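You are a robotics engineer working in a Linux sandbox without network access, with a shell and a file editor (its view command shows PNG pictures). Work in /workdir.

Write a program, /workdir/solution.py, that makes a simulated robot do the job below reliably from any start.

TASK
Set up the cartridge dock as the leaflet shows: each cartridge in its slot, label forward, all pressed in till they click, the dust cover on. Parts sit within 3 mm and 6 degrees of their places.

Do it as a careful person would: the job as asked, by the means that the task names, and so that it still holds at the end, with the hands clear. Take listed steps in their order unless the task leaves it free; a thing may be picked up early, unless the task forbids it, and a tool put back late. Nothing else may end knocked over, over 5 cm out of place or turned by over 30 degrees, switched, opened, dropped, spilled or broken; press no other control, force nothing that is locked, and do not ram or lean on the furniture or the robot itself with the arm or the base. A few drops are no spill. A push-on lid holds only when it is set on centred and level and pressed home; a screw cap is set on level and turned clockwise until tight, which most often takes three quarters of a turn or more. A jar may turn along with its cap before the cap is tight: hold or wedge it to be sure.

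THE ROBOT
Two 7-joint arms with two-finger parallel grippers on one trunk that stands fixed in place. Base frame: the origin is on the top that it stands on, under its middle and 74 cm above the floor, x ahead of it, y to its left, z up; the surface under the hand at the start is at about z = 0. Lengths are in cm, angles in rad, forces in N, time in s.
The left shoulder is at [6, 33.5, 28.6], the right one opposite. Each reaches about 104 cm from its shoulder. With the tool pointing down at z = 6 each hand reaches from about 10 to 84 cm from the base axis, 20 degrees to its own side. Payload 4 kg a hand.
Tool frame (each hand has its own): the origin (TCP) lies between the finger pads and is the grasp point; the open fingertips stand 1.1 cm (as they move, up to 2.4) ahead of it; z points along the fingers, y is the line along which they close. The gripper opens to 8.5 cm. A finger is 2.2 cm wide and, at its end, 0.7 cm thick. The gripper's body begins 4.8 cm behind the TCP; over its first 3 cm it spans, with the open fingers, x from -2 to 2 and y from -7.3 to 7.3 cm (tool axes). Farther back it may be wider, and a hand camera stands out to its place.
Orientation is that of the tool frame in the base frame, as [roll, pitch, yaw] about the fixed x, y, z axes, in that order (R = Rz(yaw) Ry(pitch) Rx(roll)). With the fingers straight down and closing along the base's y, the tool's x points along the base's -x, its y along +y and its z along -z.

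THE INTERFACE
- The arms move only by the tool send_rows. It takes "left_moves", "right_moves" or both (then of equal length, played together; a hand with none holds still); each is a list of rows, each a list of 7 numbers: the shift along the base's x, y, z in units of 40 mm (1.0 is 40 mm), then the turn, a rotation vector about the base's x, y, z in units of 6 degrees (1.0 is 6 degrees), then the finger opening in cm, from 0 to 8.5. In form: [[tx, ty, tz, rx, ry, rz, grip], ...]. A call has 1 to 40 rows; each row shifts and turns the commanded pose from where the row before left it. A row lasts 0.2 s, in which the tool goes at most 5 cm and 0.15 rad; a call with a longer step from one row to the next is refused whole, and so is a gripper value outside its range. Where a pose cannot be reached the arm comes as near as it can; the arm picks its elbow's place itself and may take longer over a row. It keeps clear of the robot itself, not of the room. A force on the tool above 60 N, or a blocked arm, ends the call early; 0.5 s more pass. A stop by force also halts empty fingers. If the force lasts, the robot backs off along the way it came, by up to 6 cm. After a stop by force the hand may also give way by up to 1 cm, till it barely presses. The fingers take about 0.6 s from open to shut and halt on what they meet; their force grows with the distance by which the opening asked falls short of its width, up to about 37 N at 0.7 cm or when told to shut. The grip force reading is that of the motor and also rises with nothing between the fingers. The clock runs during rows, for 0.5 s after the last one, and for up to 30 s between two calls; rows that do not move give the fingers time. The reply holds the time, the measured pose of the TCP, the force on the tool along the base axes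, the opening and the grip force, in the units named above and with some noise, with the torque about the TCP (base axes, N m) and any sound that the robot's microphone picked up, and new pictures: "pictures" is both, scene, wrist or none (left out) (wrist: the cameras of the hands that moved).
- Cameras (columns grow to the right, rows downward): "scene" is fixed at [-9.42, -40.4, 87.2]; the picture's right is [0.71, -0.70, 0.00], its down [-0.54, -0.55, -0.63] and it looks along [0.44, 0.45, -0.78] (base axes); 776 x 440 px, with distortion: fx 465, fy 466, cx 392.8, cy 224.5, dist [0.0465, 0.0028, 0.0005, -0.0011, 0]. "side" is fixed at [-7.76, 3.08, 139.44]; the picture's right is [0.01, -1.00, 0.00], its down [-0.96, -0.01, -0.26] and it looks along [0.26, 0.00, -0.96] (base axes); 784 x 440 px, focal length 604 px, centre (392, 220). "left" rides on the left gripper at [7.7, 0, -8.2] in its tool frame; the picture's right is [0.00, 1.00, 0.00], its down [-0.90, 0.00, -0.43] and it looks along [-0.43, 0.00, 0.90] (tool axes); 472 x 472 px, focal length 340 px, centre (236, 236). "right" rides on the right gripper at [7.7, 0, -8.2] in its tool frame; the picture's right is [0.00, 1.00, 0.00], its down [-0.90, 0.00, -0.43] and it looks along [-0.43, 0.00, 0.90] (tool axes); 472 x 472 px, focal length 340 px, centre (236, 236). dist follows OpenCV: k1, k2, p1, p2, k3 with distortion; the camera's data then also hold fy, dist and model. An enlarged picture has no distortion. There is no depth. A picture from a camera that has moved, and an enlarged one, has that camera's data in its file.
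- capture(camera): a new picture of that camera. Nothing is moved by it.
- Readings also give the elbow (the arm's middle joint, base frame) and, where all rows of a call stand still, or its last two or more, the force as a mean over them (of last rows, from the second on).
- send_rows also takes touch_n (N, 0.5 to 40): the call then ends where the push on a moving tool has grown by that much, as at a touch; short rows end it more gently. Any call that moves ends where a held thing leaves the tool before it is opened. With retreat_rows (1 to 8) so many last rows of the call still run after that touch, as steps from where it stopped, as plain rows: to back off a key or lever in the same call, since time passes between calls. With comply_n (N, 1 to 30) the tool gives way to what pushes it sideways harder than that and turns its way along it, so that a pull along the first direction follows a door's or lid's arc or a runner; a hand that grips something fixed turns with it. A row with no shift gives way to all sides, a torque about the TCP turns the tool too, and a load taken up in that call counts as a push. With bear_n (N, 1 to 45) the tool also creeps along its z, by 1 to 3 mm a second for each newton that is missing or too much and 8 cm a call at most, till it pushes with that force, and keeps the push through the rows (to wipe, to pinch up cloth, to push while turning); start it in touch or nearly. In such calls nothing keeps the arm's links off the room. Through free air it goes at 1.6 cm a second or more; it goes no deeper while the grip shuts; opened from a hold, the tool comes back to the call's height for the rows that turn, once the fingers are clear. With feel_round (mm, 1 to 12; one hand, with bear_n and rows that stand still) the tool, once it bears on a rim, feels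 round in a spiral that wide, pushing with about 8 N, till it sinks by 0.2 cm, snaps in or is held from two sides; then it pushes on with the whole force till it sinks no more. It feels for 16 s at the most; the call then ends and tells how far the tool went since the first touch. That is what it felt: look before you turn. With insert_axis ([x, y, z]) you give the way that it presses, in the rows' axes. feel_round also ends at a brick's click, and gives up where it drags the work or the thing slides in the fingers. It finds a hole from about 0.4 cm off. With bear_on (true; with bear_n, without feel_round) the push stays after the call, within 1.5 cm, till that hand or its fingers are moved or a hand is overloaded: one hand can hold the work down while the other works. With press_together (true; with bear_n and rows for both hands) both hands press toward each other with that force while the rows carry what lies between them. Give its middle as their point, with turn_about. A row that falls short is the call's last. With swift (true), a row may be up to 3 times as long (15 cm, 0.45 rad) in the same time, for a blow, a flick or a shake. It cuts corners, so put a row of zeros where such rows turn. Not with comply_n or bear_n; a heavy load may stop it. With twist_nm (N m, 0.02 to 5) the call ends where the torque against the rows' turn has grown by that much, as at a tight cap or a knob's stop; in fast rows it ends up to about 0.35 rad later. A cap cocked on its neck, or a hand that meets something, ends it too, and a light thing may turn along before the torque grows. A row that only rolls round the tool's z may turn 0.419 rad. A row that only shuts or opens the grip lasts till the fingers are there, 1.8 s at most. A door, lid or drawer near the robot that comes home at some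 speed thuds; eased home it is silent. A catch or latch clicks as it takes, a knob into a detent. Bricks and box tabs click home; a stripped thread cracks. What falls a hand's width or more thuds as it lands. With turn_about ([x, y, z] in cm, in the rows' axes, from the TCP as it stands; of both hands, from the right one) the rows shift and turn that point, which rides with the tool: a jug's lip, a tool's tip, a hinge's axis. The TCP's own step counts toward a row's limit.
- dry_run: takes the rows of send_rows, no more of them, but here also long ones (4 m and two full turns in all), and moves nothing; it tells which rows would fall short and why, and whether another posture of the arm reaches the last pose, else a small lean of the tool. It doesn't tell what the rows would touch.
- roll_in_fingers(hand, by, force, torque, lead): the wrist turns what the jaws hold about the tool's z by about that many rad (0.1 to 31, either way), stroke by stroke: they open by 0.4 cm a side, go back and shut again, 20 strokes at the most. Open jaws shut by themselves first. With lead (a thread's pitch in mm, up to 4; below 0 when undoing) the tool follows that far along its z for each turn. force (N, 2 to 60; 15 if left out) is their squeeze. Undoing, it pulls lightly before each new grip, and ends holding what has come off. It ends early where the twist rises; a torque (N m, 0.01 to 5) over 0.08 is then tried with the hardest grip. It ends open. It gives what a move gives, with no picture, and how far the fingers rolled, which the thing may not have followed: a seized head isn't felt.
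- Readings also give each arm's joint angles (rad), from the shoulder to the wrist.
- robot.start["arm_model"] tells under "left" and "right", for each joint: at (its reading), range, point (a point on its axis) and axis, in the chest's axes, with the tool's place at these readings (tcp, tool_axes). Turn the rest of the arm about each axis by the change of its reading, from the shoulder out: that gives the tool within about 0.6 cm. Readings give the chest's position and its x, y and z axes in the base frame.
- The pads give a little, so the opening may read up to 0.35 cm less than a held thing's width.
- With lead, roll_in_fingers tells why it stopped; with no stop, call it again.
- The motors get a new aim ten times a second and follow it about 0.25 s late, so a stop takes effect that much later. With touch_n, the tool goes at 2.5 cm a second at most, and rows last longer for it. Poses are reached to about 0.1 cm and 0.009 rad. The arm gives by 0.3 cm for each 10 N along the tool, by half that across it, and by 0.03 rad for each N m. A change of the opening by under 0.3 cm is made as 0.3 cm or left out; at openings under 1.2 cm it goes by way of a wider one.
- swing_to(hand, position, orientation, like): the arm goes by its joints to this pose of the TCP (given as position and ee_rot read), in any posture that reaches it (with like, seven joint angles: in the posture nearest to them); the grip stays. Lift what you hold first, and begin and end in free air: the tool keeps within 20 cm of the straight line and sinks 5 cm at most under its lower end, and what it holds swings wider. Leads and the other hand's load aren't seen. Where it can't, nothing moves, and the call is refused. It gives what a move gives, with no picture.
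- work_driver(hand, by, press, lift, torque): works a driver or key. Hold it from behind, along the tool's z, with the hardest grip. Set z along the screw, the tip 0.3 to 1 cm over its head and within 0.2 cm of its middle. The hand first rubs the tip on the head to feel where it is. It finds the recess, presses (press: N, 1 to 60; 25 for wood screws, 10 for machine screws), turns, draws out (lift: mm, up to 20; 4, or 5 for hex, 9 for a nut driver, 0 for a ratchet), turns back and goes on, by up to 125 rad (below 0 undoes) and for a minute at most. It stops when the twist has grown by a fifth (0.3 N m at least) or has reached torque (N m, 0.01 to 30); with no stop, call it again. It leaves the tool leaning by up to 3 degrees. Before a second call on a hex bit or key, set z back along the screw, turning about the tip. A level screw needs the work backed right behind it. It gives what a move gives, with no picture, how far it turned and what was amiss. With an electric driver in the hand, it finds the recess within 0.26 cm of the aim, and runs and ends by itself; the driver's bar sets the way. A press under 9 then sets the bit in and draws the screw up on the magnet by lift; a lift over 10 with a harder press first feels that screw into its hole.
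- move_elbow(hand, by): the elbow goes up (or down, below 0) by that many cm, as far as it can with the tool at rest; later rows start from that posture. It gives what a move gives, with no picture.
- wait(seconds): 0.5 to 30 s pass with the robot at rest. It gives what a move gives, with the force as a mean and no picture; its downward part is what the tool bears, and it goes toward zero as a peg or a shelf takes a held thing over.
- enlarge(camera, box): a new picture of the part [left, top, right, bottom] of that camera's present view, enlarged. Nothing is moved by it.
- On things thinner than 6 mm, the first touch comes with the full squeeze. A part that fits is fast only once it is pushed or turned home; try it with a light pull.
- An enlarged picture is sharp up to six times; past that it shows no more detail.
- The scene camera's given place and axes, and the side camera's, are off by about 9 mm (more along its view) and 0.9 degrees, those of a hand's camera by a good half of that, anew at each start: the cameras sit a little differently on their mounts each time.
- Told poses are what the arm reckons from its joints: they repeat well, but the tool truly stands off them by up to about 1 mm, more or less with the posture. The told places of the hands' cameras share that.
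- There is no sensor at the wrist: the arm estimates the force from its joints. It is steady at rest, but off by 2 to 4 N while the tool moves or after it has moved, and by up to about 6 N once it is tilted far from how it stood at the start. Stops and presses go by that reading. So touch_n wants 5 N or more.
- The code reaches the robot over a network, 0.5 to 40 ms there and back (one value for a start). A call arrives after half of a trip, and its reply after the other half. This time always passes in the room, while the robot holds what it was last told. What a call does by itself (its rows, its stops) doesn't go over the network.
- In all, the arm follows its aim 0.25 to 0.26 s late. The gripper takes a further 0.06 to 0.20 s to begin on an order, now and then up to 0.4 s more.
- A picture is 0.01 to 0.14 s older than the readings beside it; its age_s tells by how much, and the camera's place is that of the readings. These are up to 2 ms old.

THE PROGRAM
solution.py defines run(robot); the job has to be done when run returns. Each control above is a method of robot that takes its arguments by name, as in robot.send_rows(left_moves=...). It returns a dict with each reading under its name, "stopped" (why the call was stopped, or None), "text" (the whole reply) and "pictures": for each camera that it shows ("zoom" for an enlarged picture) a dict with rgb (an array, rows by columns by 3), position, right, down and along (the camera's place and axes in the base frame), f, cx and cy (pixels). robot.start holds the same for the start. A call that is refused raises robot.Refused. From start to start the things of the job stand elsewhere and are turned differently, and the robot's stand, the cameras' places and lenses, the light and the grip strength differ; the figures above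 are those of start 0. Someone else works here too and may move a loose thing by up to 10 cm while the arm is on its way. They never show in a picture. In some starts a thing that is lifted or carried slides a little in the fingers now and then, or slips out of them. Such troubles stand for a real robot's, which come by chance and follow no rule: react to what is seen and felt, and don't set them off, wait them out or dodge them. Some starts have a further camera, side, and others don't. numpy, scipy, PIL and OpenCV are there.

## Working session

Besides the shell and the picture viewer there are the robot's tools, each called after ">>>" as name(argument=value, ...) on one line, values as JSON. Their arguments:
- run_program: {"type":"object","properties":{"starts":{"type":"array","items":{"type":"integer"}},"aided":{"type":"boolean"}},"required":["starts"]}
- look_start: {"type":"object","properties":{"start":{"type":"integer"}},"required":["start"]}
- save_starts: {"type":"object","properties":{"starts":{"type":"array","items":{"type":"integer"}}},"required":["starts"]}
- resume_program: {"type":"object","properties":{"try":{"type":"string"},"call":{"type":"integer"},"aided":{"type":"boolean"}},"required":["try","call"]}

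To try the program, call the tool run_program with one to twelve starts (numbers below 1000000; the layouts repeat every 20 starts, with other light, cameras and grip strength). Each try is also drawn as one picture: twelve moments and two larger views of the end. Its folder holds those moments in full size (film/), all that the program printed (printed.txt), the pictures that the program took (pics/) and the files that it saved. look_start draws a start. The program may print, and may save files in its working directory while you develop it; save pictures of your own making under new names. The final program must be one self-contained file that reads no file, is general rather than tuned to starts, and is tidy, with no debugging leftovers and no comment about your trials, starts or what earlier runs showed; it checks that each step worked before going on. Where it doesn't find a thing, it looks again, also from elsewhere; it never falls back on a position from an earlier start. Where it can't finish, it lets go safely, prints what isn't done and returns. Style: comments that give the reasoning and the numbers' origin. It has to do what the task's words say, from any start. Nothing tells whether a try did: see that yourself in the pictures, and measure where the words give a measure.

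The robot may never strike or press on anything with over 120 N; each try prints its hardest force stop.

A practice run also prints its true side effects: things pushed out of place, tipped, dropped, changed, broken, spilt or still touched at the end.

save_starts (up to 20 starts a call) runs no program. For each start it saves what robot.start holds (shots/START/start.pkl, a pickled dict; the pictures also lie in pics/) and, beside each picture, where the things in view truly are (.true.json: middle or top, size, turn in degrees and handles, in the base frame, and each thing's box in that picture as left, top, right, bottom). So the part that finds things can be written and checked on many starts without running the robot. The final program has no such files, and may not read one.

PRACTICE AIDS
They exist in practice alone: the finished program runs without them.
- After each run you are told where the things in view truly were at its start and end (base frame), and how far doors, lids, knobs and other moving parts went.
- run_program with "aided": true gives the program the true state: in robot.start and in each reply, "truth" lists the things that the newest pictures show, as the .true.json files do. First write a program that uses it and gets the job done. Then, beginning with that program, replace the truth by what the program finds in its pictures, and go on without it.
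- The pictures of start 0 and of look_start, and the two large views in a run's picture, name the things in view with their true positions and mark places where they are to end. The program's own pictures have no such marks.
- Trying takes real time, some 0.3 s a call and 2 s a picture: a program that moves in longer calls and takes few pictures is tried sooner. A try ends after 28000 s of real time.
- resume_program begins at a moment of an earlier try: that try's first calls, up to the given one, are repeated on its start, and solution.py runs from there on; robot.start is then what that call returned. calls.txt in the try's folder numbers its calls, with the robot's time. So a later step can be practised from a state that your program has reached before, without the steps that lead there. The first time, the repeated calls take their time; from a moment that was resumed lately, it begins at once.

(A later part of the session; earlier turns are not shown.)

```bash
cd /workdir && cat src/45_things.py src/50_views.py
```

```text
# ----------------------------------------------------------------------------- the things of the job
# All sizes were measured in enlarged hand-camera pictures and by closing the fingers on the parts.
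class Solid:
    """A convex piece of a thing, in one material: a box with rounded edges, or a cylinder round z."""

    def __init__(self, centre, size, tone, bevel=0.0, cylinder=False):
        self.tone, self.size, self.cylinder = tone, np.array(size, float), cylinder
        self.box = shift(centre), self.size
        if cylinder:
            vertices = [(*p, z) for p in circle(32) * size[0] / 2 for z in (-size[2] / 2, size[2] / 2)]
        else:
            signs, inner = corners((0, 0, 0), 2), corners((0, 0, 0), self.size - 2 * np.asarray(bevel))
            outwards = unit(list(itertools.product((0, 1), repeat=3))[1:])
            vertices = (inner[:, None] + signs[:, None] * outwards * bevel).reshape(-1, 3)
        self.vertices = np.unique(np.round(vertices, 4), axis=0) + centre
        # Spots on the surface, about half a centimetre apart; each normal is as long as its spot's area.
        spots, normals = [], []
        for axis, sign in itertools.product(range(3), (-1, 1)):
            counts = np.clip(np.round(self.size / 0.5), 1, 12).astype(int)
            counts[axis] = 1
            face = (np.indices(counts).reshape(3, -1).T + 0.5) / counts - 0.5
            face[:, axis] = sign / 2
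            spots.append(face * self.size)
            normals += [sign * np.eye(3)[axis] * np.delete(self.size, axis).prod() / len(face)] * len(face)
        spots, normals = np.vstack(spots), np.array(normals)
        if cylinder:
            spots[:, :2] = unit(spots[:, :2]) * np.abs(spots[:, :2]).max(axis=1, keepdims=True)
            side = normals[:, 2] == 0
            normals[side, :2] = unit(spots[side, :2]) * np.linalg.norm(normals[side], axis=1, keepdims=True)
        wanted = np.linalg.norm(normals, axis=1) > 0
        self.spots, self.normals = spots[wanted] + centre, normals[wanted]
        # Each face reaches to the middle of the rounding at its edges.
        self.faces = [(normal, corners(centre, self.size - 0.6 * np.asarray(bevel))[corners((0, 0, 0), 2) @ normal > 0])
                      for normal in (X, -X, Y, -Y, Z, -Z)]
        if cylinder:
            self.faces = [(normal, self.vertices[(self.vertices - centre) @ normal > 0]) for normal in (Z, -Z)]


QUARTER_TURNS = [pose(R) for R in Rot.create_group("O").as_matrix().round()]


class Thing:
    """A thing made of solids, the first being its body, and of flat marks on that body."""

    def __init__(self, name, solids, marks=(), outlined=1):
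        self.name, self.solids, self.marks = name, solids, marks
        self.body = solids[0]
        self.outlined = solids[:outlined]       # the solids whose outlines give its pose
        for mark in marks:
            if mark.tone != "pit":
                bare = gap_to_boxes(as_balls(self.body.spots[:, None]), [mark.box]) > 0.15
                self.body.spots, self.body.normals = self.body.spots[bare], self.body.normals[bare]
        # The turns that leave the body's outline as it is; the other solids and the marks tell them apart.
        self.twins = np.array([T for T in QUARTER_TURNS if np.allclose(np.abs(T[:3, :3]) @ self.body.size, self.body.size)])
        self.vertices = np.vstack([solid.vertices for solid in solids])
        self.pose = None        # where it is believed to be
        self.views = []         # the pictures that this belief rests on

    def boxes(self, T=None, opaque=False):
        T = self.pose if T is None else T
        return [(T @ solid.box[0], solid.size) for solid in self.solids
                if solid.tone != "hole" and not (opaque and solid.tone == "glass")]

    def lowest(self, T):
        return (self.vertices @ np.swapaxes(T[..., 2:3, :3], -1, -2))[..., 0].min(axis=-1) + T[..., 2, 3]


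BOARD_TOP, HOLDER_TOP, DECK = 0.9, 2.0, 4.3
# The dock's frame lies in the middle of its deck, with x to the back and y to the left.
SLOTS = [(x, 2.4 + y, 0) for x in (2.3, -2.3) for y in (5.4, 0, -5.4)]
LINK, SHAFT, RIM = (3.0, -9.4, 0), (-2.8, -9.4, 0), (0, 2.4, 0)


def make_dock():
    holes = [Solid(slot, (1.08, 3.48, 0), "hole") for slot in SLOTS] + [Solid(LINK, (0.53, 1.28, 0), "hole")]
    rim = [Solid(np.add(RIM, (5.05 * side, 0, 0.25)), (0.3, 17.9, 0.5), None) for side in (-1, 1)]
    rim += [Solid(np.add(RIM, (0, 8.8 * side, 0.25)), (10.4, 0.3, 0.5), None) for side in (-1, 1)]
    # As the light falls, the white ends at the deck's top face or takes in its sides; so both are outlined.
    deck = [Solid((0, 0, -depth / 2), (12, 24, depth), "white", (0.9, 0.9, 0.05)) for depth in (0.1, 1.5)]
    return Thing("dock", [*deck, *holes, *rim, Solid((0, 0, -2.45), (12, 24, 1.9), None),
                          Solid(np.add(SHAFT, 0.6 * Z), (0.6, 0.6, 1.2), None)], outlined=9)


def make_board():
    return Thing("board", [Solid((0, 0, -BOARD_TOP / 2), (32, 66, BOARD_TOP), "board")])


def make_leaflet():
    """An A3 sheet on a stand; its frame lies in the middle of the foot of its face, with z up the face."""
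    return Thing("leaflet", [Solid((0, 0, 14.85), (0, 42, 29.7), "white"), Solid((3.2, 0, 14.85), (6, 42, 29.7), None)])


def make_holder(size):
    return Thing("holder", [Solid((0, 0, (BOARD_TOP - HOLDER_TOP) / 2), (*size, HOLDER_TOP - BOARD_TOP), "black")])


class Pinch:
    """Two opposite faces of a part for the fingers to close on, with the grips (tool poses) that do so."""

    def __init__(self, T, section, width, cost=0):
        """T lies midway between the faces, with y across them; section is their size along its x and z."""
        self.width, self.area, self.cost = width, section[0] * section[1], cost
        counts = np.ceil(np.array(section) / 0.25).astype(int)
        cells = ((np.indices(counts).reshape(2, -1).T + 0.5) / counts - 0.5) * section
        self.spots = apply(T, np.insert(cells, 1, 0, axis=1))
        grips = []
        for angle in range(0, 360, 15):
            R = turn(Y, angle)
            across, deep = np.abs(R[:3:2, :3:2]) @ section / 2
            reach = int((across + 0.4) / 0.5)
            grips += [T @ R @ shift((i * 0.5, 0, depth - deep - tip_ahead(width)))
                      for i in range(-reach, reach + 1) for depth in (0.45, 0.7, 1.0, 1.3, 1.7, 2.1, 2.5)]
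        grips = np.vstack([grips, grips @ turn(Z, 180)])
        self.grips = grips[self.contact(grips)[0] > 0.25]

    def contact(self, grips):
        """For each grip: the area under a pad (2.2 by 3.7 cm) as a share of a good one, and that area's middle.

        An area to one side of the pad counts for less, since the part may turn out of the fingers there.
        """
        local = (self.spots - grips[:, None, :3, 3]) @ grips[:, :3, :3]
        under = (np.abs(local[..., 0]) < 1.1) & (np.abs(local[..., 2] - tip_ahead(self.width) + 1.9) < 1.8)
        share = np.minimum(under.mean(axis=1) * self.area / min(self.area, 4), 1)
        weights = under / np.maximum(under.sum(axis=1, keepdims=True), 1)
        return share * (1 - 0.4 * np.abs((weights * local[..., 0]).sum(axis=1))), weights @ self.spots


class Part(Thing):
    """A thing that goes on to the dock. Its frame lies in the middle of its body and is turned as in the dock."""

    def __init__(self, name, solids, marks, outlined, pinches, place, travel, turns=(0,), clicks=True, shows_to="other"):
        super().__init__(name, solids, marks, outlined)
        self.pinches, self.clicks = pinches, clicks
        # Which hand's camera can measure it between the fingers. Those hide the knob from the side and the
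        # stick altogether, while the hand's own camera sees the flat things too much edge-on.
        self.shows_to = shows_to
        self.goals = [shift(place) @ turn(Z, angle) for angle in turns]     # in the dock's frame
        self.travel = travel    # how far it sinks from the first touch till it is home
        self.middle = (self.vertices.min(axis=0) + self.vertices.max(axis=0)) / 2
        self.balls = np.array([[*(T[:3, 3] + size * share), 0.5] for T, size in self.boxes(np.eye(4))
                               for share in itertools.product(*(np.linspace(-0.5, 0.5, int(n / 2.5) + 2) for n in size))])
        self.hint = None        # where to look first while its pose is not known
        self.doubted = None     # the last pose at which a picture failed to show it
        self.arm = None         # the arm that holds it
        self.seat = None        # its pose in the dock's frame, once it is home
        self.misses = 0         # presses that did not bring it home
        self.setbacks = 0
        self.taken_at = 0       # the count of setbacks when it was last picked up


def plug_pinches(body, plug):
    """Across the faces, across the edges, or from the top to the plug's end; 1.5 mm of each edge is rounded."""
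    x, y, z = body
    return [Pinch(turn(Z, 90), (y - 0.3, z - 0.3), x), Pinch(np.eye(4), (x - 0.3, z - 0.3), y),
            Pinch(shift(-plug[2] / 2 * Z) @ turn(X, 90), plug[:2], z + plug[2], cost=3)]


def make_parts():
    """The parts in the leaflet's order: the back row, the front row, the link stick, the knob, the cover."""
    parts = []
    body, plug = (1.6, 4.2, 4.2), (1.0, 3.4, 1.4)
    pinches = plug_pinches(body, plug)
    for colour, slot in zip(("purple", "yellow", "green", "red", "blue", "orange"), SLOTS):
        label, strip = Solid((-0.8, 0, 0), (0, 3.4, 3.2), "pale"), Solid((-0.35, 0, 2.1), (0.4, 3.4, 0), "pale")
        parts.append(Part(colour + " cartridge", [Solid((0, 0, 0), body, colour, 0.15), Solid(-2.8 * Z, plug, "black")],
                          [label, strip], 2, pinches, slot + 2.1 * Z, 1.4))
    body, plug = (0.9, 1.8, 3.2), (0.45, 1.2, 1.4)
    parts.append(Part("link stick", [Solid((0, 0, 0), body, "pink", 0.15), Solid(-2.3 * Z, plug, "metal")], [], 1,
                      plug_pinches(body, plug), LINK + 1.6 * Z, 1.4, shows_to=None))
    # The knob has a round hole and no pointer, so it may go on at any turn.
    pinches = [Pinch(turn(Z, yaw), (0.8, 1.8), 2.7) for yaw in range(0, 180, 20)] + [Pinch(turn(X, 90), (2, 2), 1.8)]
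    parts.append(Part("knob", [Solid((0, 0, 0), (2.7, 2.7, 1.8), "black", cylinder=True)], [Solid(-0.9 * Z, (0.4, 0.4, 0), "pit")],
                      1, pinches, SHAFT + 1.0 * Z, 1.1, range(0, 360, 20), shows_to="own"))
    # The cover's body is its handle; its clear box stands inside the dock's rim.
    solids = [Solid((0, 0, 0), (1.4, 3.6, 2), "black", 0.3), Solid(-3.4 * Z, (9.6, 17, 4.8), "glass")]
    pinches = [Pinch(turn(Z, 90), (3.1, 1.7), 1.4), Pinch(np.eye(4), (0.9, 1.7), 3.6, cost=5)]
    parts.append(Part("dust cover", solids, [], 2, pinches, RIM + 5.8 * Z, 0.5, (0, 180), clicks=False))
    return parts

# ----------------------------------------------------------------------------- pictures
# Hue of each plastic once white is balanced, how far it may stray, and the saturations between which it
# begins to count. Blue has to beat the board (up to 0.38) and orange the wooden table (up to 0.48).
COLOURS = {"purple": (267, 22, 0.15, 0.28), "yellow": (49, 14, 0.42, 0.60), "green": (128, 40, 0.10, 0.22),
           "red": (-2, 13, 0.30, 0.48), "blue": (226, 17, 0.37, 0.50), "orange": (17, 16, 0.34, 0.56),
           "pink": (-24, 17, 0.18, 0.32)}


def ramp(value, zero, one):
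    return np.clip((value - zero) / (one - zero), 0, 1)


def hidden(eye, points, boxes):
    """Which points lie behind one of the boxes, seen from the eye."""
    covered = np.zeros((points - eye).shape[:-1], bool)
    for T, size in boxes:
        start, way = (eye - T[:3, 3]) @ T[:3, :3], (points - eye) @ T[:3, :3] + 1e-9
        middle, half = -start / way, np.asarray(size) / 2 / np.abs(way)
        near, far = middle - half, middle + half
        enter = np.maximum(np.maximum(near[..., 0], near[..., 1]), near[..., 2])
        leave = np.minimum(np.minimum(far[..., 0], far[..., 1]), far[..., 2])
        covered |= (enter < leave) & (enter < 0.993) & (leave > 0)
    return covered


class View:
    """One picture from a hand camera, with all that is needed to measure in it."""

    def __init__(self, picture, arm):
        self.arm, self.q, self.rgb = arm, arm.q, picture["rgb"]
        self.shows_dock = False
        axes = np.column_stack([picture["right"], picture["down"], picture["along"]])
        self.told = pose(Rot.from_matrix(axes).as_matrix(), picture["position"])
        self.f, self.middle = picture["f"], np.array([picture["cx"], picture["cy"]]) - 0.5
        links, hand = (balls[0] for balls in arm.balls())
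        self.fingers = np.split(hand[:2 * FINGER_BALLS], 2)
        self.robot = np.vstack([links, arm.foot, arm.other.body(), MAST])
        self.develop()

    def develop(self):
        """Applies the camera's white balance and its place."""
        self.image = cv2.GaussianBlur(self.rgb.astype(np.float32), (0, 0), 0.8) / self.arm.white.astype(np.float32)
        self.place()

    def place(self):
        """Applies the calibration and blanks out the robot."""
        self.camera = self.arm.error(self.q) @ self.told @ self.arm.mount
        self.eye = self.camera[:3, 3]
        self.clear = np.zeros(self.rgb.shape[:2], np.uint8)
        self.clear[2:-20, 2:-2] = 1         # the palm shows in the lowest rows
        for balls in [*self.robot[:, None], *(part for finger in self.fingers for part in np.split(finger, [29]))]:
            balls = balls[self.depth(balls[:, :3]) > balls[:, 3]]
            if len(balls):
                rim = balls[:, None, :3] + (balls[:, None, 3:] + 0.08) * (circle(12) @ self.camera[:3, :2].T)
                self.paint(self.clear, rim.reshape(-1, 3), 0)

    def paint(self, mask, points, value):
        cv2.fillConvexPoly(mask, cv2.convexHull(self.project(points).round().astype(np.int32)), value)

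    def depth(self, points):
        return (points - self.eye) @ self.camera[:3, 2]

    def project(self, points):
        local = (points - self.eye) @ self.camera[:3, :3]
        return (local[..., :2] / np.maximum(local[..., 2:], 0.5) * self.f + self.middle).astype(np.float32)

    def rays(self, pixels):
        return np.concatenate([(pixels - self.middle) / self.f, np.ones(pixels.shape[:-1] + (1,))], axis=-1)

    @staticmethod
    def sample(image, pixels):
        values = cv2.remap(image, pixels.reshape(-1, pixels.shape[-2], 2), None, cv2.INTER_LINEAR)
        return values.reshape(pixels.shape[:-1] + image.shape[2:])

    def sees(self, points):
        return self.sample(self.clear, self.project(points)) > 0

    @functools.lru_cache(maxsize=80)        # a map takes up nearly a megabyte
    def tone(self, name):
        """A map, from 0 to 1, of how much each pixel looks like this material."""
        return self.classify(name).astype(np.float32)

    def classify(self, name):
        if name in ("value", "least", "hue"):
            r, g, b = cv2.split(self.image)
            # The warm light overexposes red first. In orange, pink and wood, red stands about 2.4 times as far
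            # over the least channel as the third one does; where that would outshine white, it is yellow.
            least, step = np.minimum(g, b), np.abs(g - b)
            restored = least + step * np.where(least + 2.4 * step < 1.18, 2.4, 1.25)
            r = np.where(r * self.arm.white[0] > 248, np.maximum(r, restored), r)
            if name == "hue":
                return np.degrees(np.arctan2(0.866 * (g - b), r - (g + b) / 2))
            return np.maximum(r, np.maximum(g, b)) if name == "value" else np.minimum(r, least)
        if name == "saturation":    # the 0.03 keeps the grain of black things from passing for colour
            return (self.tone("value") - self.tone("least")) / (self.tone("value") + 0.03)
        if name == "shade":         # brightness against the surroundings, over 5 cm at the table's distance
            size, value = int(5 * self.f / max(self.eye[2] - 2, 12)) | 1, self.tone("value")
            around = cv2.morphologyEx(value, cv2.MORPH_CLOSE, np.ones((size, size)))
            return value / np.maximum(around, 0.7 * np.percentile(value[::8, ::8], 65))
        saturation = self.tone("saturation")
        if name in COLOURS or name == "board":
            hue, spread, low, high = COLOURS.get(name, (216, 25, 0.08, 0.22))
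            off = (self.tone("hue") - hue + 180) % 360 - 180
            if name == "blue":      # gloss pales it to the board's saturation, but the board's hue ends at 222
                saturation = saturation + 0.15 * ramp(off, -5, -1)
            match = ramp(np.abs(off), spread, spread * 0.6) * ramp(saturation, low, high)
            return match if name == "board" else np.maximum(match, self.tone("dim"))
        if name == "dim":           # a side face takes on the colour of what is near it, so it counts neither way
            return 0.5 * ramp(self.tone("shade"), 0.8, 0.65) * ramp(saturation, 0.15, 0.3)
        grey = ramp(saturation, 0.30, 0.16)
        if name == "black":
            # A shadow is as dark as glossy black plastic, but it keeps its colour. Where two colours meet,
            # they mix to a thin grey line, which the opening removes.
            black = np.maximum(ramp(self.tone("shade"), 0.85, 0.62) * grey,
                               ramp(self.tone("shade"), 0.52, 0.34) * ramp(saturation, 0.55, 0.4))
            return cv2.morphologyEx(black, cv2.MORPH_OPEN, np.ones((3, 3)))
        if name == "glass":         # the cover pulls whatever lies behind it towards a middle grey
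            return cv2.GaussianBlur(1.5 - 3.5 * saturation - 3 * np.maximum(self.tone("least") - 0.5, 0), (0, 0), 1.0)
        if name == "pit":           # a small hole that is darker still than the black plastic round it
            value = cv2.GaussianBlur(self.tone("value"), (0, 0), 1.0)
            size = int(1.1 * self.f / max(self.eye[2] - 2, 12)) | 1
            return ramp(value / (cv2.morphologyEx(value, cv2.MORPH_CLOSE, np.ones((size, size))) + 1e-3), 0.9, 0.65)
        if name == "hole":
            return ramp(self.tone("shade"), 0.9, 0.6)
        if name == "metal":         # the stick's plug; what is black may be a socket that hides it
            return np.maximum(self.tone("pale"), 0.5 * self.tone("black"))
        if name == "pale":
            return np.maximum(grey * ramp(self.tone("value"), 0.25, 0.42), self.tone("dim"))
        return grey * ramp(self.tone("least"), 0.40, 0.62)      # white


def balance(views):
    """The colour of white in these views. The white deck may be overexposed; the blue board never is."""
    pixels = np.vstack([view.rgb[::4, ::4][view.clear[::4, ::4] > 0] for view in views]).astype(float)
    order = np.argsort((pixels[:, 2] + 1) / (pixels[:, 0] + 1))
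    board = np.median(pixels[order[int(0.86 * len(order)):int(0.97 * len(order))]], axis=0)
    return board / [0.478, 0.596, 0.75]     # the board's colour, measured against the deck
```

```bash
cd /workdir && cat src/60_scene.py
```

```text
# ----------------------------------------------------------------------------- finding things
def table_grid(step, z):
    """Points over all of the table that the hands can reach."""
    x, y = np.meshgrid(np.arange(4, 66, step), np.arange(-59, 60, step), indexing="ij")
    return np.stack([x, y, np.full(x.shape, z)], axis=-1)


def unexplained(view, things):
    """The pixels of a view that show neither the robot nor one of these things; the bare deck counts as free."""
    mask = np.ones_like(view.clear)
    solids = [(thing.pose @ solid.box[0], solid.size, thing.name == "dock" and solid is thing.body)
              for thing in things for solid in thing.solids if solid.tone != "glass"]
    for T, size, free in sorted(solids + [(*box, False) for box in ROOM[3:]], key=lambda solid: solid[0][2, 3]):
        points = apply(T, corners((0, 0, 0), np.add(size, -0.2 if free else 0.2)))
        if view.depth(points).min() > 1:
            view.paint(mask, points, int(free))
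    return mask & view.clear


def match_plan(views, tone, z, step, weight, radius, yaws, known=()):
    """Lays a pattern, weight(x, y), on the views as seen from above at the height z.

    Gives the best score at each grid point (1 is a full match), and the poses that go with them.
    """
    grid = table_grid(step, z)
    total, count = np.zeros((2,) + grid.shape[:2], np.float32)
    for view in views:
        pixels = view.project(grid)
        seen = view.sample(unexplained(view, known), pixels)
        total += seen * (2 * view.sample(view.tone(tone), pixels) - 1)
        count += seen
    plan, n = total / np.maximum(count, 1), int(radius / step)
    around = np.stack([*np.mgrid[-n:n + 1, -n:n + 1] * step, np.zeros((2 * n + 1,) * 2)], axis=-1)
    scores = []
    for yaw in yaws:
        kernel = weight(*np.moveaxis(apply(turn(Z, -yaw), around), -1, 0)[:2]).astype(np.float32)
        scores.append(cv2.filter2D(plan, -1, kernel / np.abs(kernel).sum(), borderType=cv2.BORDER_CONSTANT))
    best = np.argmax(scores, axis=0)
    return np.max(scores, axis=0), lambda i: shift(grid.reshape(-1, 3)[i]) @ turn(Z, yaws[best.flat[i]])


def beyond(x, y, size):
    """How far points lie outside a rectangle round the origin; below 0 they are inside."""
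    return np.maximum(np.abs(x) - size[0] / 2, np.abs(y) - size[1] / 2)


def blobs(views, masks, part, count):
    """The places on and over the table where the views agree on a patch of the part's material."""
    grid = np.array([table_grid(0.7, z) for z in np.arange(0.7, 11.5, 0.7)])
    total, seen = np.zeros((2,) + grid.shape[:3], np.float32)
    for view, mask in zip(views, masks):
        width = 0.3 * part.body.size.max() * view.f / max(view.eye[2] - 2, 12) / 4
        patch = cv2.resize(ramp(view.tone(part.body.tone), 0.5, 1) * mask, None, fx=0.25, fy=0.25, interpolation=cv2.INTER_AREA)
        response = cv2.GaussianBlur(patch, (0, 0), width) - cv2.GaussianBlur(patch, (0, 0), 2.5 * width)
        pixels = view.project(grid)
        there = view.sample(view.clear, pixels)
        total += there * np.sqrt(np.maximum(view.sample(response, (pixels - 1.5) / 4), 0))
        seen += there
    score = total / (seen + 0.7)
    tops = np.flatnonzero((score == ndimage.maximum_filter(score, (9, 7, 7))) & (score > 0.1))
    return grid.reshape(-1, 3)[tops[np.argsort(-score.flat[tops])[:count]]]


# Poses to start a fit from: each face up, level or leaning by 30 degrees, at every 15 degrees round.
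ATTITUDES = np.array([turn(Z, yaw) @ lean @ face for face in (np.eye(4), turn(X, 90), turn(Y, 90))
                      for lean in (np.eye(4), turn(X, 30), turn(X, -30), turn(Y, 30), turn(Y, -30))
                      for yaw in range(0, 180, 15)])


def unlike(part, poses, count):
    """The first few poses whose bodies point in different directions, by 25 degrees or more."""
    size = part.body.size
    axes = poses[:, :3, :3][..., np.abs(np.log(size / np.median(size))) > 0.1]
    chosen, left = [], np.ones(len(poses), bool)
    while left.any() and len(chosen) < count:
        chosen.append(left.argmax())
        left &= np.abs((axes * axes[chosen[-1]]).sum(axis=1)).min(axis=1) < 0.9
    return poses[chosen]


class Scene:
    """What is known of the things on the table."""

    def __init__(self, arms):
        self.parts, self.holders = make_parts(), []
        self.knob, self.cover = self.parts[-2:]
        self.dock, self.board, self.leaflet = make_dock(), make_board(), make_leaflet()
        self.calibration = Calibration(self.dock, arms)

    def things(self, without=()):
        return [thing for thing in [self.dock, self.board, self.leaflet, *self.holders, *self.parts]
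                if thing.pose is not None and thing not in without]

    def loose(self):
        return [part for part in self.parts if part.seat is None and part.arm is None]

    def boxes(self, without=(), opaque=False):
        return [box for thing in self.things(without) for box in thing.boxes(opaque=opaque)]

    def near(self, place, distance, without=(), opaque=False):
        return [box for box in self.boxes(without, opaque) if gap_to_boxes(as_balls(place), [box]) < distance]

    def blockers(self, thing, T):
        """The boxes that may hide a part of this thing from a camera above."""
        return self.near(T[:3, 3], 6 + np.linalg.norm(thing.vertices, axis=1).max(), (thing, self.board), opaque=True)

    def move_dock(self, T):
        self.dock.pose = T
        for part in self.parts:
            if part.seat is not None:
                part.pose = T @ part.seat

    def find_dock(self, views, near=None):
        """The white deck with its six slots, which lie off its middle and so tell which way round it stands."""
        def pattern(x, y):
            slot = np.min([beyond(x - sx, y - sy, (1.1, 3.5)) for sx, sy, _ in SLOTS], axis=0) < 0
            out = beyond(x, y, self.dock.body.size)
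            return np.select([slot, out < 0, out < 2], [-3, 1, -1])

        yaws = np.arange(0, 360, 5) if near is None else [yaw_of(near)]
        scores, place = match_plan(views, "white", DECK, 0.4, pattern, 17, yaws)
        if near is not None:
            scores *= np.linalg.norm(table_grid(0.4, DECK) - near[:3, 3], axis=-1) < 4.5
        return place(scores.argmax()) if scores.max() > 0.3 else None

    def sight_dock(self, views, near):
        """For each view that shows the dock well: the pose at which it does."""
        sightings = {}
        for view in views:
            if (T := self.find_dock([view], near)) is not None:
                T = fit(self.dock, T, [view], (1.2, 0.9, 0.6, 0.4, 0.3))
                if support(self.dock, T, [view])[0] > 0.6:
                    sightings[view] = T
        return sightings

    def follow_dock(self, view, T, reaches):
        """Looks for the dock near the pose T, and learns from the sight of it. Tells whether it showed well."""
        blockers = [(T @ np.linalg.solve(self.dock.pose, box[0]), box[1]) if part.seat is not None else box
                    for part in self.parts if part.pose is not None for box in part.boxes(opaque=True)]
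        T = fit(self.dock, T, [view], reaches, blockers, FLAT)
        share, count = support(self.dock, T, [view], blockers)
        if share < 0.6 or count < 50:
            return False
        # The dock stands loose; more than this is beyond any error of the arm.
        if np.greater(apart(T, self.dock.pose), (0.5, 2)).any():
            self.dock.pose = T
            self.calibration.doubt_dock(1.0)
        self.calibration.learn({view: T}, (0.15,), blockers)
        self.move_dock(self.dock.pose)
        return True

    def find_board(self, views):
        def pattern(x, y):
            out = beyond(x, y, self.board.body.size)
            return -np.sign(out) * (np.abs(out) < 3)

        scores, place = match_plan(views, "board", BOARD_TOP, 0.6, pattern, 42, np.arange(-90, 90, 3))
        self.board.pose = fit(self.board, place(scores.argmax()), views, (1.5, 0.8, 0.4, 0.2), self.dock.boxes(), FLAT)

    def off_board(self, place):
        """How far a place lies outside the board's edge; below 0 it is on the board."""
        return beyond(*apply(np.linalg.inv(self.board.pose), place)[:2], self.board.body.size)

    def find_leaflet(self, views):
        """It stands beyond the board and leans back by 27 degrees."""
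        poses = np.array([shift((x, y, 0)) @ turn(Y, 27) for x in np.arange(46, 56, 2) for y in np.arange(-30, 40, 2)])
        gain, seen = evidence(self.leaflet, poses, views)
        T = fit(self.leaflet, poses[(gain + seen / 2).argmax()], views, (3, 3, 2, 1.5, 0.8, 0.4), free=FLAT)
        self.leaflet.pose = T if support(self.leaflet, T, views)[0] > 0.3 else None

    def find_holders(self, views):
        """The black frames that are fixed square on the board: one size for cartridges and one for the stick."""
        # The knob, and the plug of a lying part, can pass for a holder; a standing part has its plug in one.
        filled = [box for part in self.loose() if part.pose is not None
                  for box in part.boxes()[:1 if part.pose[2, 2] > 0.7 else None]]

        def vacant(T):
            return gap_to_boxes(as_balls(T[:3, 3] - 0.4 * Z), filled) > 0

        def plain(thing, T, blockers):
            T = fit(thing, T, views, (0.5, 0.3, 0.2), blockers, free=(0, 1))
            share, count = support(thing, T, views, blockers)
            return share * (count > 40 and evidence(thing, T[None], views, blockers)[0][0] > 0), T

        self.holders = [holder for holder in self.holders if vacant(holder.pose) and not self.missing(holder, views)]
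        yaw = yaw_of(self.board.pose)
        for size in ((2.8, 4.8), (1.9, 2.8)):
            def pattern(x, y):
                out = beyond(x, y, size)
                return np.select([out < -0.9, out < -0.7, out < 0, out < 0.7], [-1, 0, 1, -0.5])

            known = self.things((self.board, self.leaflet))
            scores, place = match_plan(views, "black", HOLDER_TOP, 0.2, pattern, 3.6, (yaw, yaw + 90), known)
            tops = np.flatnonzero((scores == ndimage.maximum_filter(scores, 13)) & (scores > 0.15))
            for top in tops[np.argsort(-scores.flat[tops])][:12]:
                holder, T = make_holder(size), place(top)
                if (vacant(T) and self.off_board(T[:3, 3]) < -1
                        and all(apart(T, other.pose)[0] > 2.5 for other in self.holders)):
                    blockers = self.blockers(holder, T)
                    share, holder.pose = plain(holder, T, blockers)
                    knobs = shift(-0.2 * Z) @ T, shift(0.25 * Z) @ T @ turn(Y, 90)      # upright, and on its side
                    if share > 0.5 and all(share > plain(self.knob, knob, blockers)[0] for knob in knobs):
                        self.holders.append(holder)

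    def missing(self, thing, views):
        """Whether the views show the thing's place plainly, and the thing is not there."""
        (gain,), (seen,) = evidence(thing, thing.pose[None], views, self.blockers(thing, thing.pose))
        return seen > 0.6 * np.sort(thing.body.size)[:2].prod() and gain < -0.8 * seen

    def settle(self, part, views, blockers):
        """A part that lies all but level on the board or the table does so exactly, which the pictures can't tell."""
        T = part.pose
        up = max(np.vstack([T[:3, :3].T, -T[:3, :3].T]), key=lambda axis: axis[2])
        level = pose(Rot.align_vectors([Z], [up])[0].as_matrix() @ T[:3, :3], T[:3, 3])
        drop = part.lowest(level) - BOARD_TOP * (self.off_board(T[:3, 3]) < 0)
        if angle_between(up, Z) < 4.5 and abs(drop) < 0.3:
            part.pose = fit(part, shift(-drop * Z) @ level, views, (0.3, 0.2, 0.15), blockers, FLAT)

    def turn_right(self, part, T, views, blockers):
        """Of the poses that give the same outline, the one that the plug, label or hole speaks for."""
        poses = T @ part.twins
        gain, seen = evidence(part, poses, views, blockers)
        # Where the pictures leave it open, the part is taken to stand upright, and turned as in the dock.
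        score = gain + seen.max() * (0.004 * poses[:, 2, 2] + 0.002 * poses[:, :3, 0] @ self.dock.pose[:3, 0])
        return poses[(score - 99 * (part.lowest(poses) < -1.5)).argmax()]

    def rate(self, part, T, views, blockers):
        """How well a pose explains the views; 0 if the part is not plainly there."""
        (gain,), (seen,) = evidence(part, T[None], views, blockers)
        share, count = support(part, T, views, blockers)
        return (gain + seen / 2) * share if share > 0.45 and count > 15 and gain > 0 and part.lowest(T) > -0.7 else 0

    def examine(self, part, centre, views):
        """The best pose for a part near this centre, and its rating."""
        blockers = self.blockers(part, shift(centre))
        nearest = sorted(views, key=lambda view: view.depth(centre))[:4]
        # A rough match of the colours comes first: the attitudes in turn with the place.
        for step in (0.7, 0.35):
            poses = (shift(centre) @ ATTITUDES[:, None] @ part.twins).reshape(-1, 4, 4)
            gain = evidence(part, poses, nearest)[0] + 3 * poses[:, 2, 2] - 99 * (part.lowest(poses) < -1.5)
            poses = poses[np.argsort(-gain)]
            level = np.abs(poses[:, 2, :3]).max(axis=1) > 0.99
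            poses = np.vstack([unlike(part, poses[level], 3), unlike(part, poses[~level], 3)])
            poses = np.array([shift(d) for d in itertools.product((-step, 0, step), repeat=3)]) @ poses[:, None]
            gain = evidence(part, poses.reshape(-1, 4, 4), nearest)[0].reshape(len(poses), -1)
            poses = poses[np.arange(len(poses)), gain.argmax(axis=1)]
            centre = poses[gain.max(axis=1).argmax(), :3, 3]
        poses = [fit(part, T, views, (0.8,), blockers, free=(0, 1, 2)) for T in poses]
        if part.pose is not None and np.linalg.norm(part.pose[:3, 3] - centre) < 2:
            poses.append(part.pose)
        best, rating = None, 0
        for T in poses:
            T = self.turn_right(part, fit(part, T, views, (0.8, 0.6, 0.5, 0.4), blockers), views, blockers)
            T = fit(part, T, views, (0.3, 0.2, 0.2), blockers)
            if (new := self.rate(part, T, views, blockers)) > rating:
                best, rating = T, new
        return best, rating

    def search(self, part, views):
        """Looks for a part all over these views. Gives the likely places if it was not found."""
        black = part.body.tone == "black"
        known = [thing for thing in self.things((part, self.board)) if black or thing in self.parts]
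        centres = list(blobs(views, [unexplained(view, known) for view in views], part, 4 if black else 2))
        # The leaflet shows the parts as well.
        drawn = self.leaflet.boxes() if self.leaflet.pose is not None else []
        centres = [centre for centre in centres if gap_to_boxes(as_balls(centre, 0.4), drawn) > 0]
        if part.pose is not None:
            centres.sort(key=lambda centre: np.linalg.norm(centre - part.pose[:3, 3]) > 2.5)
            if not self.missing(part, views):
                centres = [centre for centre in centres if np.linalg.norm(centre - part.pose[:3, 3]) < 2.5][:1]
                centres.append(part.pose[:3, 3])
        found, ground = [], [TABLE, *self.boxes((part,))]
        bulk = [TABLE, *(box for box in self.boxes((part, *self.holders), opaque=True) if min(box[1]) > 0.7)]
        for centre in centres:
            showing = [view for view in views if view.sees(centre + corners((0, 0, 0), 2)).mean() > 0.3]
            T, rating = self.examine(part, centre, showing) if len(showing) > 1 else (None, 0)
            # A true find rests on something, and is not sunk into it as a shadow would be.
            if (rating and gap_to_boxes(as_balls(T[:3, 3], 0.2), drawn) > 0
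                    and gap_to_boxes(as_balls(apply(T, part.vertices)), ground) < 0.7
                    and gap_to_boxes(as_balls(T[:3, 3], part.body.size.min() / 2), bulk) > -0.45):
                found.append((rating / len(showing), T, showing))
                if part.pose is not None and apart(T, part.pose)[0] < 1:
                    break
        if found:
            _, part.pose, part.views = max(found, key=lambda find: find[0])
            return []
        if part.pose is not None and self.missing(part, views):
            part.pose, part.hint = None, part.pose[:3, 3]
        return centres

    def review(self, views, target=None):
        """Brings the loose parts up to date, all of them or those round a target. Gives places for the unfound."""
        # Black things come last, as plugs and holders have to be told from them; the cover's handle before the knob.
        places = {}
        for black in (False, True):
            for part in self.loose()[::-1]:
                if (part.body.tone == "black") == black and (
                        target is None or part.pose is None or np.linalg.norm(part.pose[:3, 3] - target) < 11
                        or self.missing(part, views)):
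                    places[part] = self.search(part, views)
            if not black:
                self.find_holders(views)
        return places
```

```bash
cd /workdir && cat src/70_looks.py
```

```text
# ----------------------------------------------------------------------------- looking
# The line of gaze in the tool frame. It runs 14 degrees above the camera's axis, through the middle of
# that part of the picture which the fingers leave free.
GAZE = shift((7.7, 0, -8.2)) @ turn(Y, -11.5) @ turn(Z, 90)
COMPASS = np.pad(circle(8), ((0, 0), (0, 1)))
# Places to look at for the left hand (x, y, lean along x); the right hand takes them mirrored. From 38 cm a
# picture covers 50 by 33 cm, so each spot shows in three of them, from different sides.
SURVEY = ((33, 41, 0.25), (30, 28, -0.2), (31, 15, 0.2), (30, 3, -0.2))
OUTSKIRTS = ((48, 48, 0.4), (30, 52, 0), (18, 46, -0.3), (16, 20, -0.5), (16, 6, -0.3), (46, 8, 0.5), (50, 30, 0.4))
# Till the table has been seen, the hands keep over the height of the tallest loose thing and off the far
# edge, where the leaflet stands. After that, a swing still keeps over whatever may lie about unseen.
UNSEEN = [block((8, 66), (-60, 60), (0, 8)), (shift((57, 0, 13.3)) @ turn(Y, 27), (1, 120, 30))]
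CLUTTER = block((8, 66), (-60, 60), (0, 5.5))


class Looker(Mover):
    """Takes pictures with the hand cameras and keeps the scene up to date."""

    def __init__(self, robot):
        super().__init__(robot, self.tall_things)
        self.scene = Scene(self.arms)

    def tall_things(self, arm):
        if self.scene.board.pose is None:
            return [TABLE, *UNSEEN]
        tall = [box for box in self.scene.boxes((arm.held,)) if top_of(box) > top_of(CLUTTER)]
        return [TABLE, CLUTTER, *tall, *(UNSEEN[1:] if self.scene.leaflet.pose is None else ())]

    def snap(self, arm):
        self.call("wait", seconds=0.5)      # a picture is older than its readings, so the arm has to be still
        view = View(self.call("capture", camera=arm.name)["pictures"][arm.name], arm)
        if self.scene.board.pose is not None:
            view.shows_dock = self.scene.follow_dock(view, self.scene.dock.pose, (0.6, 0.4, 0.2, 0.15))
        return view

    def viewpoints(self, arm, target, alongs, distance, rights):
        """The postures from which the camera has a free sight of the target: (cost, posture, along, right)."""
        found = []
        for along in unit(alongs):
            eye, short = target - distance * along, target - 3.5 * along
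            sight = np.array(string_of_balls(eye + 5 * along, short, 1.5, 8))
            if (hidden(eye, short[None], self.scene.boxes((arm.held, arm.other.held)))[0]
                    or gap_to_balls(sight, arm.other.behind_fingers(arm.other.q)) < 0):
                continue
            for right in rights:
                option = self.posture(arm, frame(cross(along, right), along, eye) @ np.linalg.inv(GAZE))
                if option and gap_to_balls(sight, np.vstack([arm.balls(option[0][None])[0][0], arm.foot, MAST])) > 0:
                    found.append((option[1], option[0], along, right))
        return sorted(found, key=lambda option: option[0])

    def look(self, arm, options):
        """Takes a picture from the first of these viewpoints that can be reached: (view, along, right) or None."""
        for _, q, along, right in options[:3]:
            if self.travel(arm, q):
                if not arm.held:
                    self.fingers(arm, 8.5)
                return self.snap(arm), along, right
        return None

    def survey(self, places):
        views = []
        for arm in self.arms:
            self.rest(arm.other)
            for x, y, lean in places:
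                target = np.array([x, y * arm.side, 0])
                options = (self.viewpoints(arm, target, [lean * X - Z], 38, (X, -X))
                           or self.viewpoints(arm, target, 0.3 * COMPASS - Z, 34, COMPASS[::2]))
                if seen := self.look(arm, options):
                    views.append(seen[0])
        return views

    def inspect(self, target, distance):
        """Three pictures of a place, from directions 30 degrees or more apart."""
        views, used = [], []
        arms = sorted(self.arms, key=lambda arm: (arm.held is not None, -arm.side * target[1]))
        # Near the robot's feet and the leaflet, the usual lean of 24 degrees may be out of reach.
        for arm, leans, rights in [(arm, *choice) for arm in arms
                                   for choice in (((0.45,), COMPASS[::2]), ((0.15, 0.45, 0.9), COMPASS[1::2]))]:
            while len(views) < 3:
                self.rest(arm.other)
                alongs = [lean * way - Z for lean in leans for way in COMPASS]
                alongs = [along for along in alongs if all(angle_between(along, old) > 30 for old in used)]
                seen = alongs and self.look(arm, self.viewpoints(arm, target, alongs, distance, rights))
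                if not seen:
                    break
                views.append(seen[0])
                used.append(seen[1])
        return views

    def calibrate_on(self, dock, views):
        """Adds close pictures of the dock to the views, and calibrates both cameras on them."""
        close = []
        # One from above, one from aslant and one turned half round tell a camera's errors from the dock's place.
        for arm in self.arms[::-1]:
            self.rest(arm.other)
            rights = (X, -X)
            for along in (-Z, 0.5 * X - Z, -Z):
                if seen := self.look(arm, self.viewpoints(arm, dock[:3, 3], [along], 20, (Y, -Y) if along[0] else rights)):
                    close.append(seen[0])
                    rights = rights if along[0] else (-seen[2],)
        views += close
        sightings = self.scene.sight_dock(views, dock)
        if any(sum(view.arm is arm and view in sightings for view in close) < 2 for arm in self.arms):
            raise Setback("the dock did not show well from close by")
        self.scene.dock.pose = dock
        self.scene.calibration.learn(sightings, (0.7, 0.5, 0.3, 0.2, 0.15))
        for view in views:
            view.place()
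        if any(support(self.scene.dock, self.scene.dock.pose, [view])[0] < 0.55 for view in close):
            raise Setback("the pictures of the dock do not agree")

    def get_bearings(self):
        """Surveys the table, calibrates both cameras on the dock and finds the things."""
        self.scene = Scene(self.arms)
        views = self.survey(SURVEY)
        for arm in self.arms:
            own = [view for view in views if view.arm is arm]
            if not own:
                raise Setback(f"the {arm.name} camera had no view of the table")
            arm.white = balance(own)
        for view in views:
            view.develop()
        dock = self.scene.find_dock(views)
        if dock is None:
            views += self.survey(OUTSKIRTS)
            dock = self.scene.find_dock(views)
        if dock is None:
            raise Setback("the dock was not found")
        self.calibrate_on(dock, views)
        self.scene.find_board(views)
        self.scene.find_leaflet(views)
        for part, places in self.scene.review(views).items():
            part.hint = places[0] if places else dock[:3, 3]

    def locate(self, part):
        """Measures a part from close by; if it is not where it was, looks round there and then everywhere."""
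        visited, surveys = [], [SURVEY, OUTSKIRTS]
        places = [] if part.hint is None else [part.hint]
        for _ in range(9):
            places = [place for place in places if all(np.linalg.norm((place - old)[:2]) > 3 for old in visited)]
            close = part.pose is not None or bool(visited)
            if part.pose is not None or places:
                target = part.pose[:3, 3] if part.pose is not None else places.pop(0)
                views = self.inspect(target, 23 if close else 32)
                visited.append(target if close else np.full(3, 999.0))
            elif surveys:
                target, views = None, self.survey(surveys.pop(0))
            else:
                break
            places = self.scene.review(views, target).get(part, [])[:2] + places if views else places
            if part.pose is not None and target is not None and close:
                if part.views[0] not in views:      # neither found nor plainly gone
                    part.pose = None
                elif np.linalg.norm(part.pose[:3, 3] - target) < 6:
                    return
        part.pose = part.hint = None
        raise Setback(f"the {part.name} was not found")

    def refind_dock(self):
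        for views in (lambda: self.inspect(self.scene.dock.pose[:3, 3], 36), lambda: self.survey(SURVEY)):
            views = views()
            if any(view.shows_dock for view in views):
                return
            T = self.scene.find_dock(views)
            if T is not None and any([self.scene.follow_dock(view, T, (1.5, 1.0, 0.6, 0.4, 0.2, 0.15)) for view in views]):
                return
        raise Setback("the dock was not found again")

    def confirm(self, part, view):
        """Checks that a part and its neighbours are still where they were, and sharpens its pose."""
        blockers = self.scene.blockers(part, part.pose)
        alone = fit(part, part.pose, [view], (0.5, 0.3, 0.2), blockers, free=(0, 1, 5))
        share, count = support(part, alone, [view], blockers)
        moved = [other for other in self.scene.loose() if other.pose is not None
                 and apart(other.pose, part.pose)[0] < 15 and self.scene.missing(other, [view])]
        if apart(alone, part.pose)[0] > 0.45 or (share < 0.3 and count > 25):
            moved.append(part)
        # One view may be deceived by gloss; what was then found in the same place again is not doubted twice.
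        moved = [other for other in moved if other.doubted is None or apart(other.doubted, other.pose)[0] > 0.6]
        for other in moved:
            other.doubted = other.pose
        if moved:
            raise Setback(f"the {moved[0].name} is not where it was")
        part.views = part.views[-4:] + [view]
        part.pose = fit(part, part.pose, part.views, (0.3, 0.2, 0.15), blockers)
        self.scene.settle(part, part.views, blockers)

    def measure_grip(self, arm, view, edge_on=False):
        """Measures how a part sits in a hand. Tells whether it showed plainly.

        The pads centre it and square it, but leave it free to slide and to turn between them. A view that
        has it edge-on does not tell how far away it is.
        """
        part, axes = arm.held, arm.tool[:3, :3]
        blockers = self.scene.blockers(part, part.pose)
        slides = np.array([arm.tool @ shift((x, 0, z)) @ turn(Y, angle) for x in np.arange(-1.2, 1.3, 0.3)
                           for z in np.arange(-1.2, 2.2, 0.3) for angle in range(-40, 41, 8)]) @ np.linalg.inv(arm.grip)
        guesses = part.pose, slides[evidence(part, slides, [view], blockers)[0].argmax()]
        poses = [fit(part, T, [view], (0.5, 0.3, 0.2, 0.15), blockers, (0, 2, 4), axes) for T in guesses]
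        stayed, slid = (self.scene.rate(part, T, [view], blockers) for T in poses)
        if stayed or slid:
            T = poses[1] if slid > 1.25 * stayed else poses[0]
            sight = unit(T[:3, 3] - view.eye) * edge_on
            part.pose = shift(sight * (sight @ (part.pose - T)[:3, 3])) @ T
            arm.grip = np.linalg.solve(part.pose, arm.tool)
        return bool(stayed or slid)

    def look_at_grip(self, arm):
        """The other hand looks at the held part from the side."""
        target = apply(arm.held.pose, arm.held.middle)
        options = []
        # The finger's links hide the part from more than 40 degrees above. Near and square on is best.
        for side, yaw, lean, distance in itertools.product((1, -1), (-45, -20, 20, 45), (0.4, 0.7), (21, 27)):
            along = apply(turn(Z, yaw), side * arm.tool[:3, 1]) - lean * Z
            options += [(cost + distance / 8 + abs(yaw) / 50 + lean, *rest)
                        for cost, *rest in self.viewpoints(arm.other, target, [along], distance, COMPASS[::2])]
        options.sort(key=lambda option: option[0])
        for _ in range(2):
            seen = self.look(arm.other, options)
            if not seen or self.measure_grip(arm, seen[0]):
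                break
            options = [option for option in options if angle_between(option[2], seen[1]) > 20]
        self.rest(arm.other)
```

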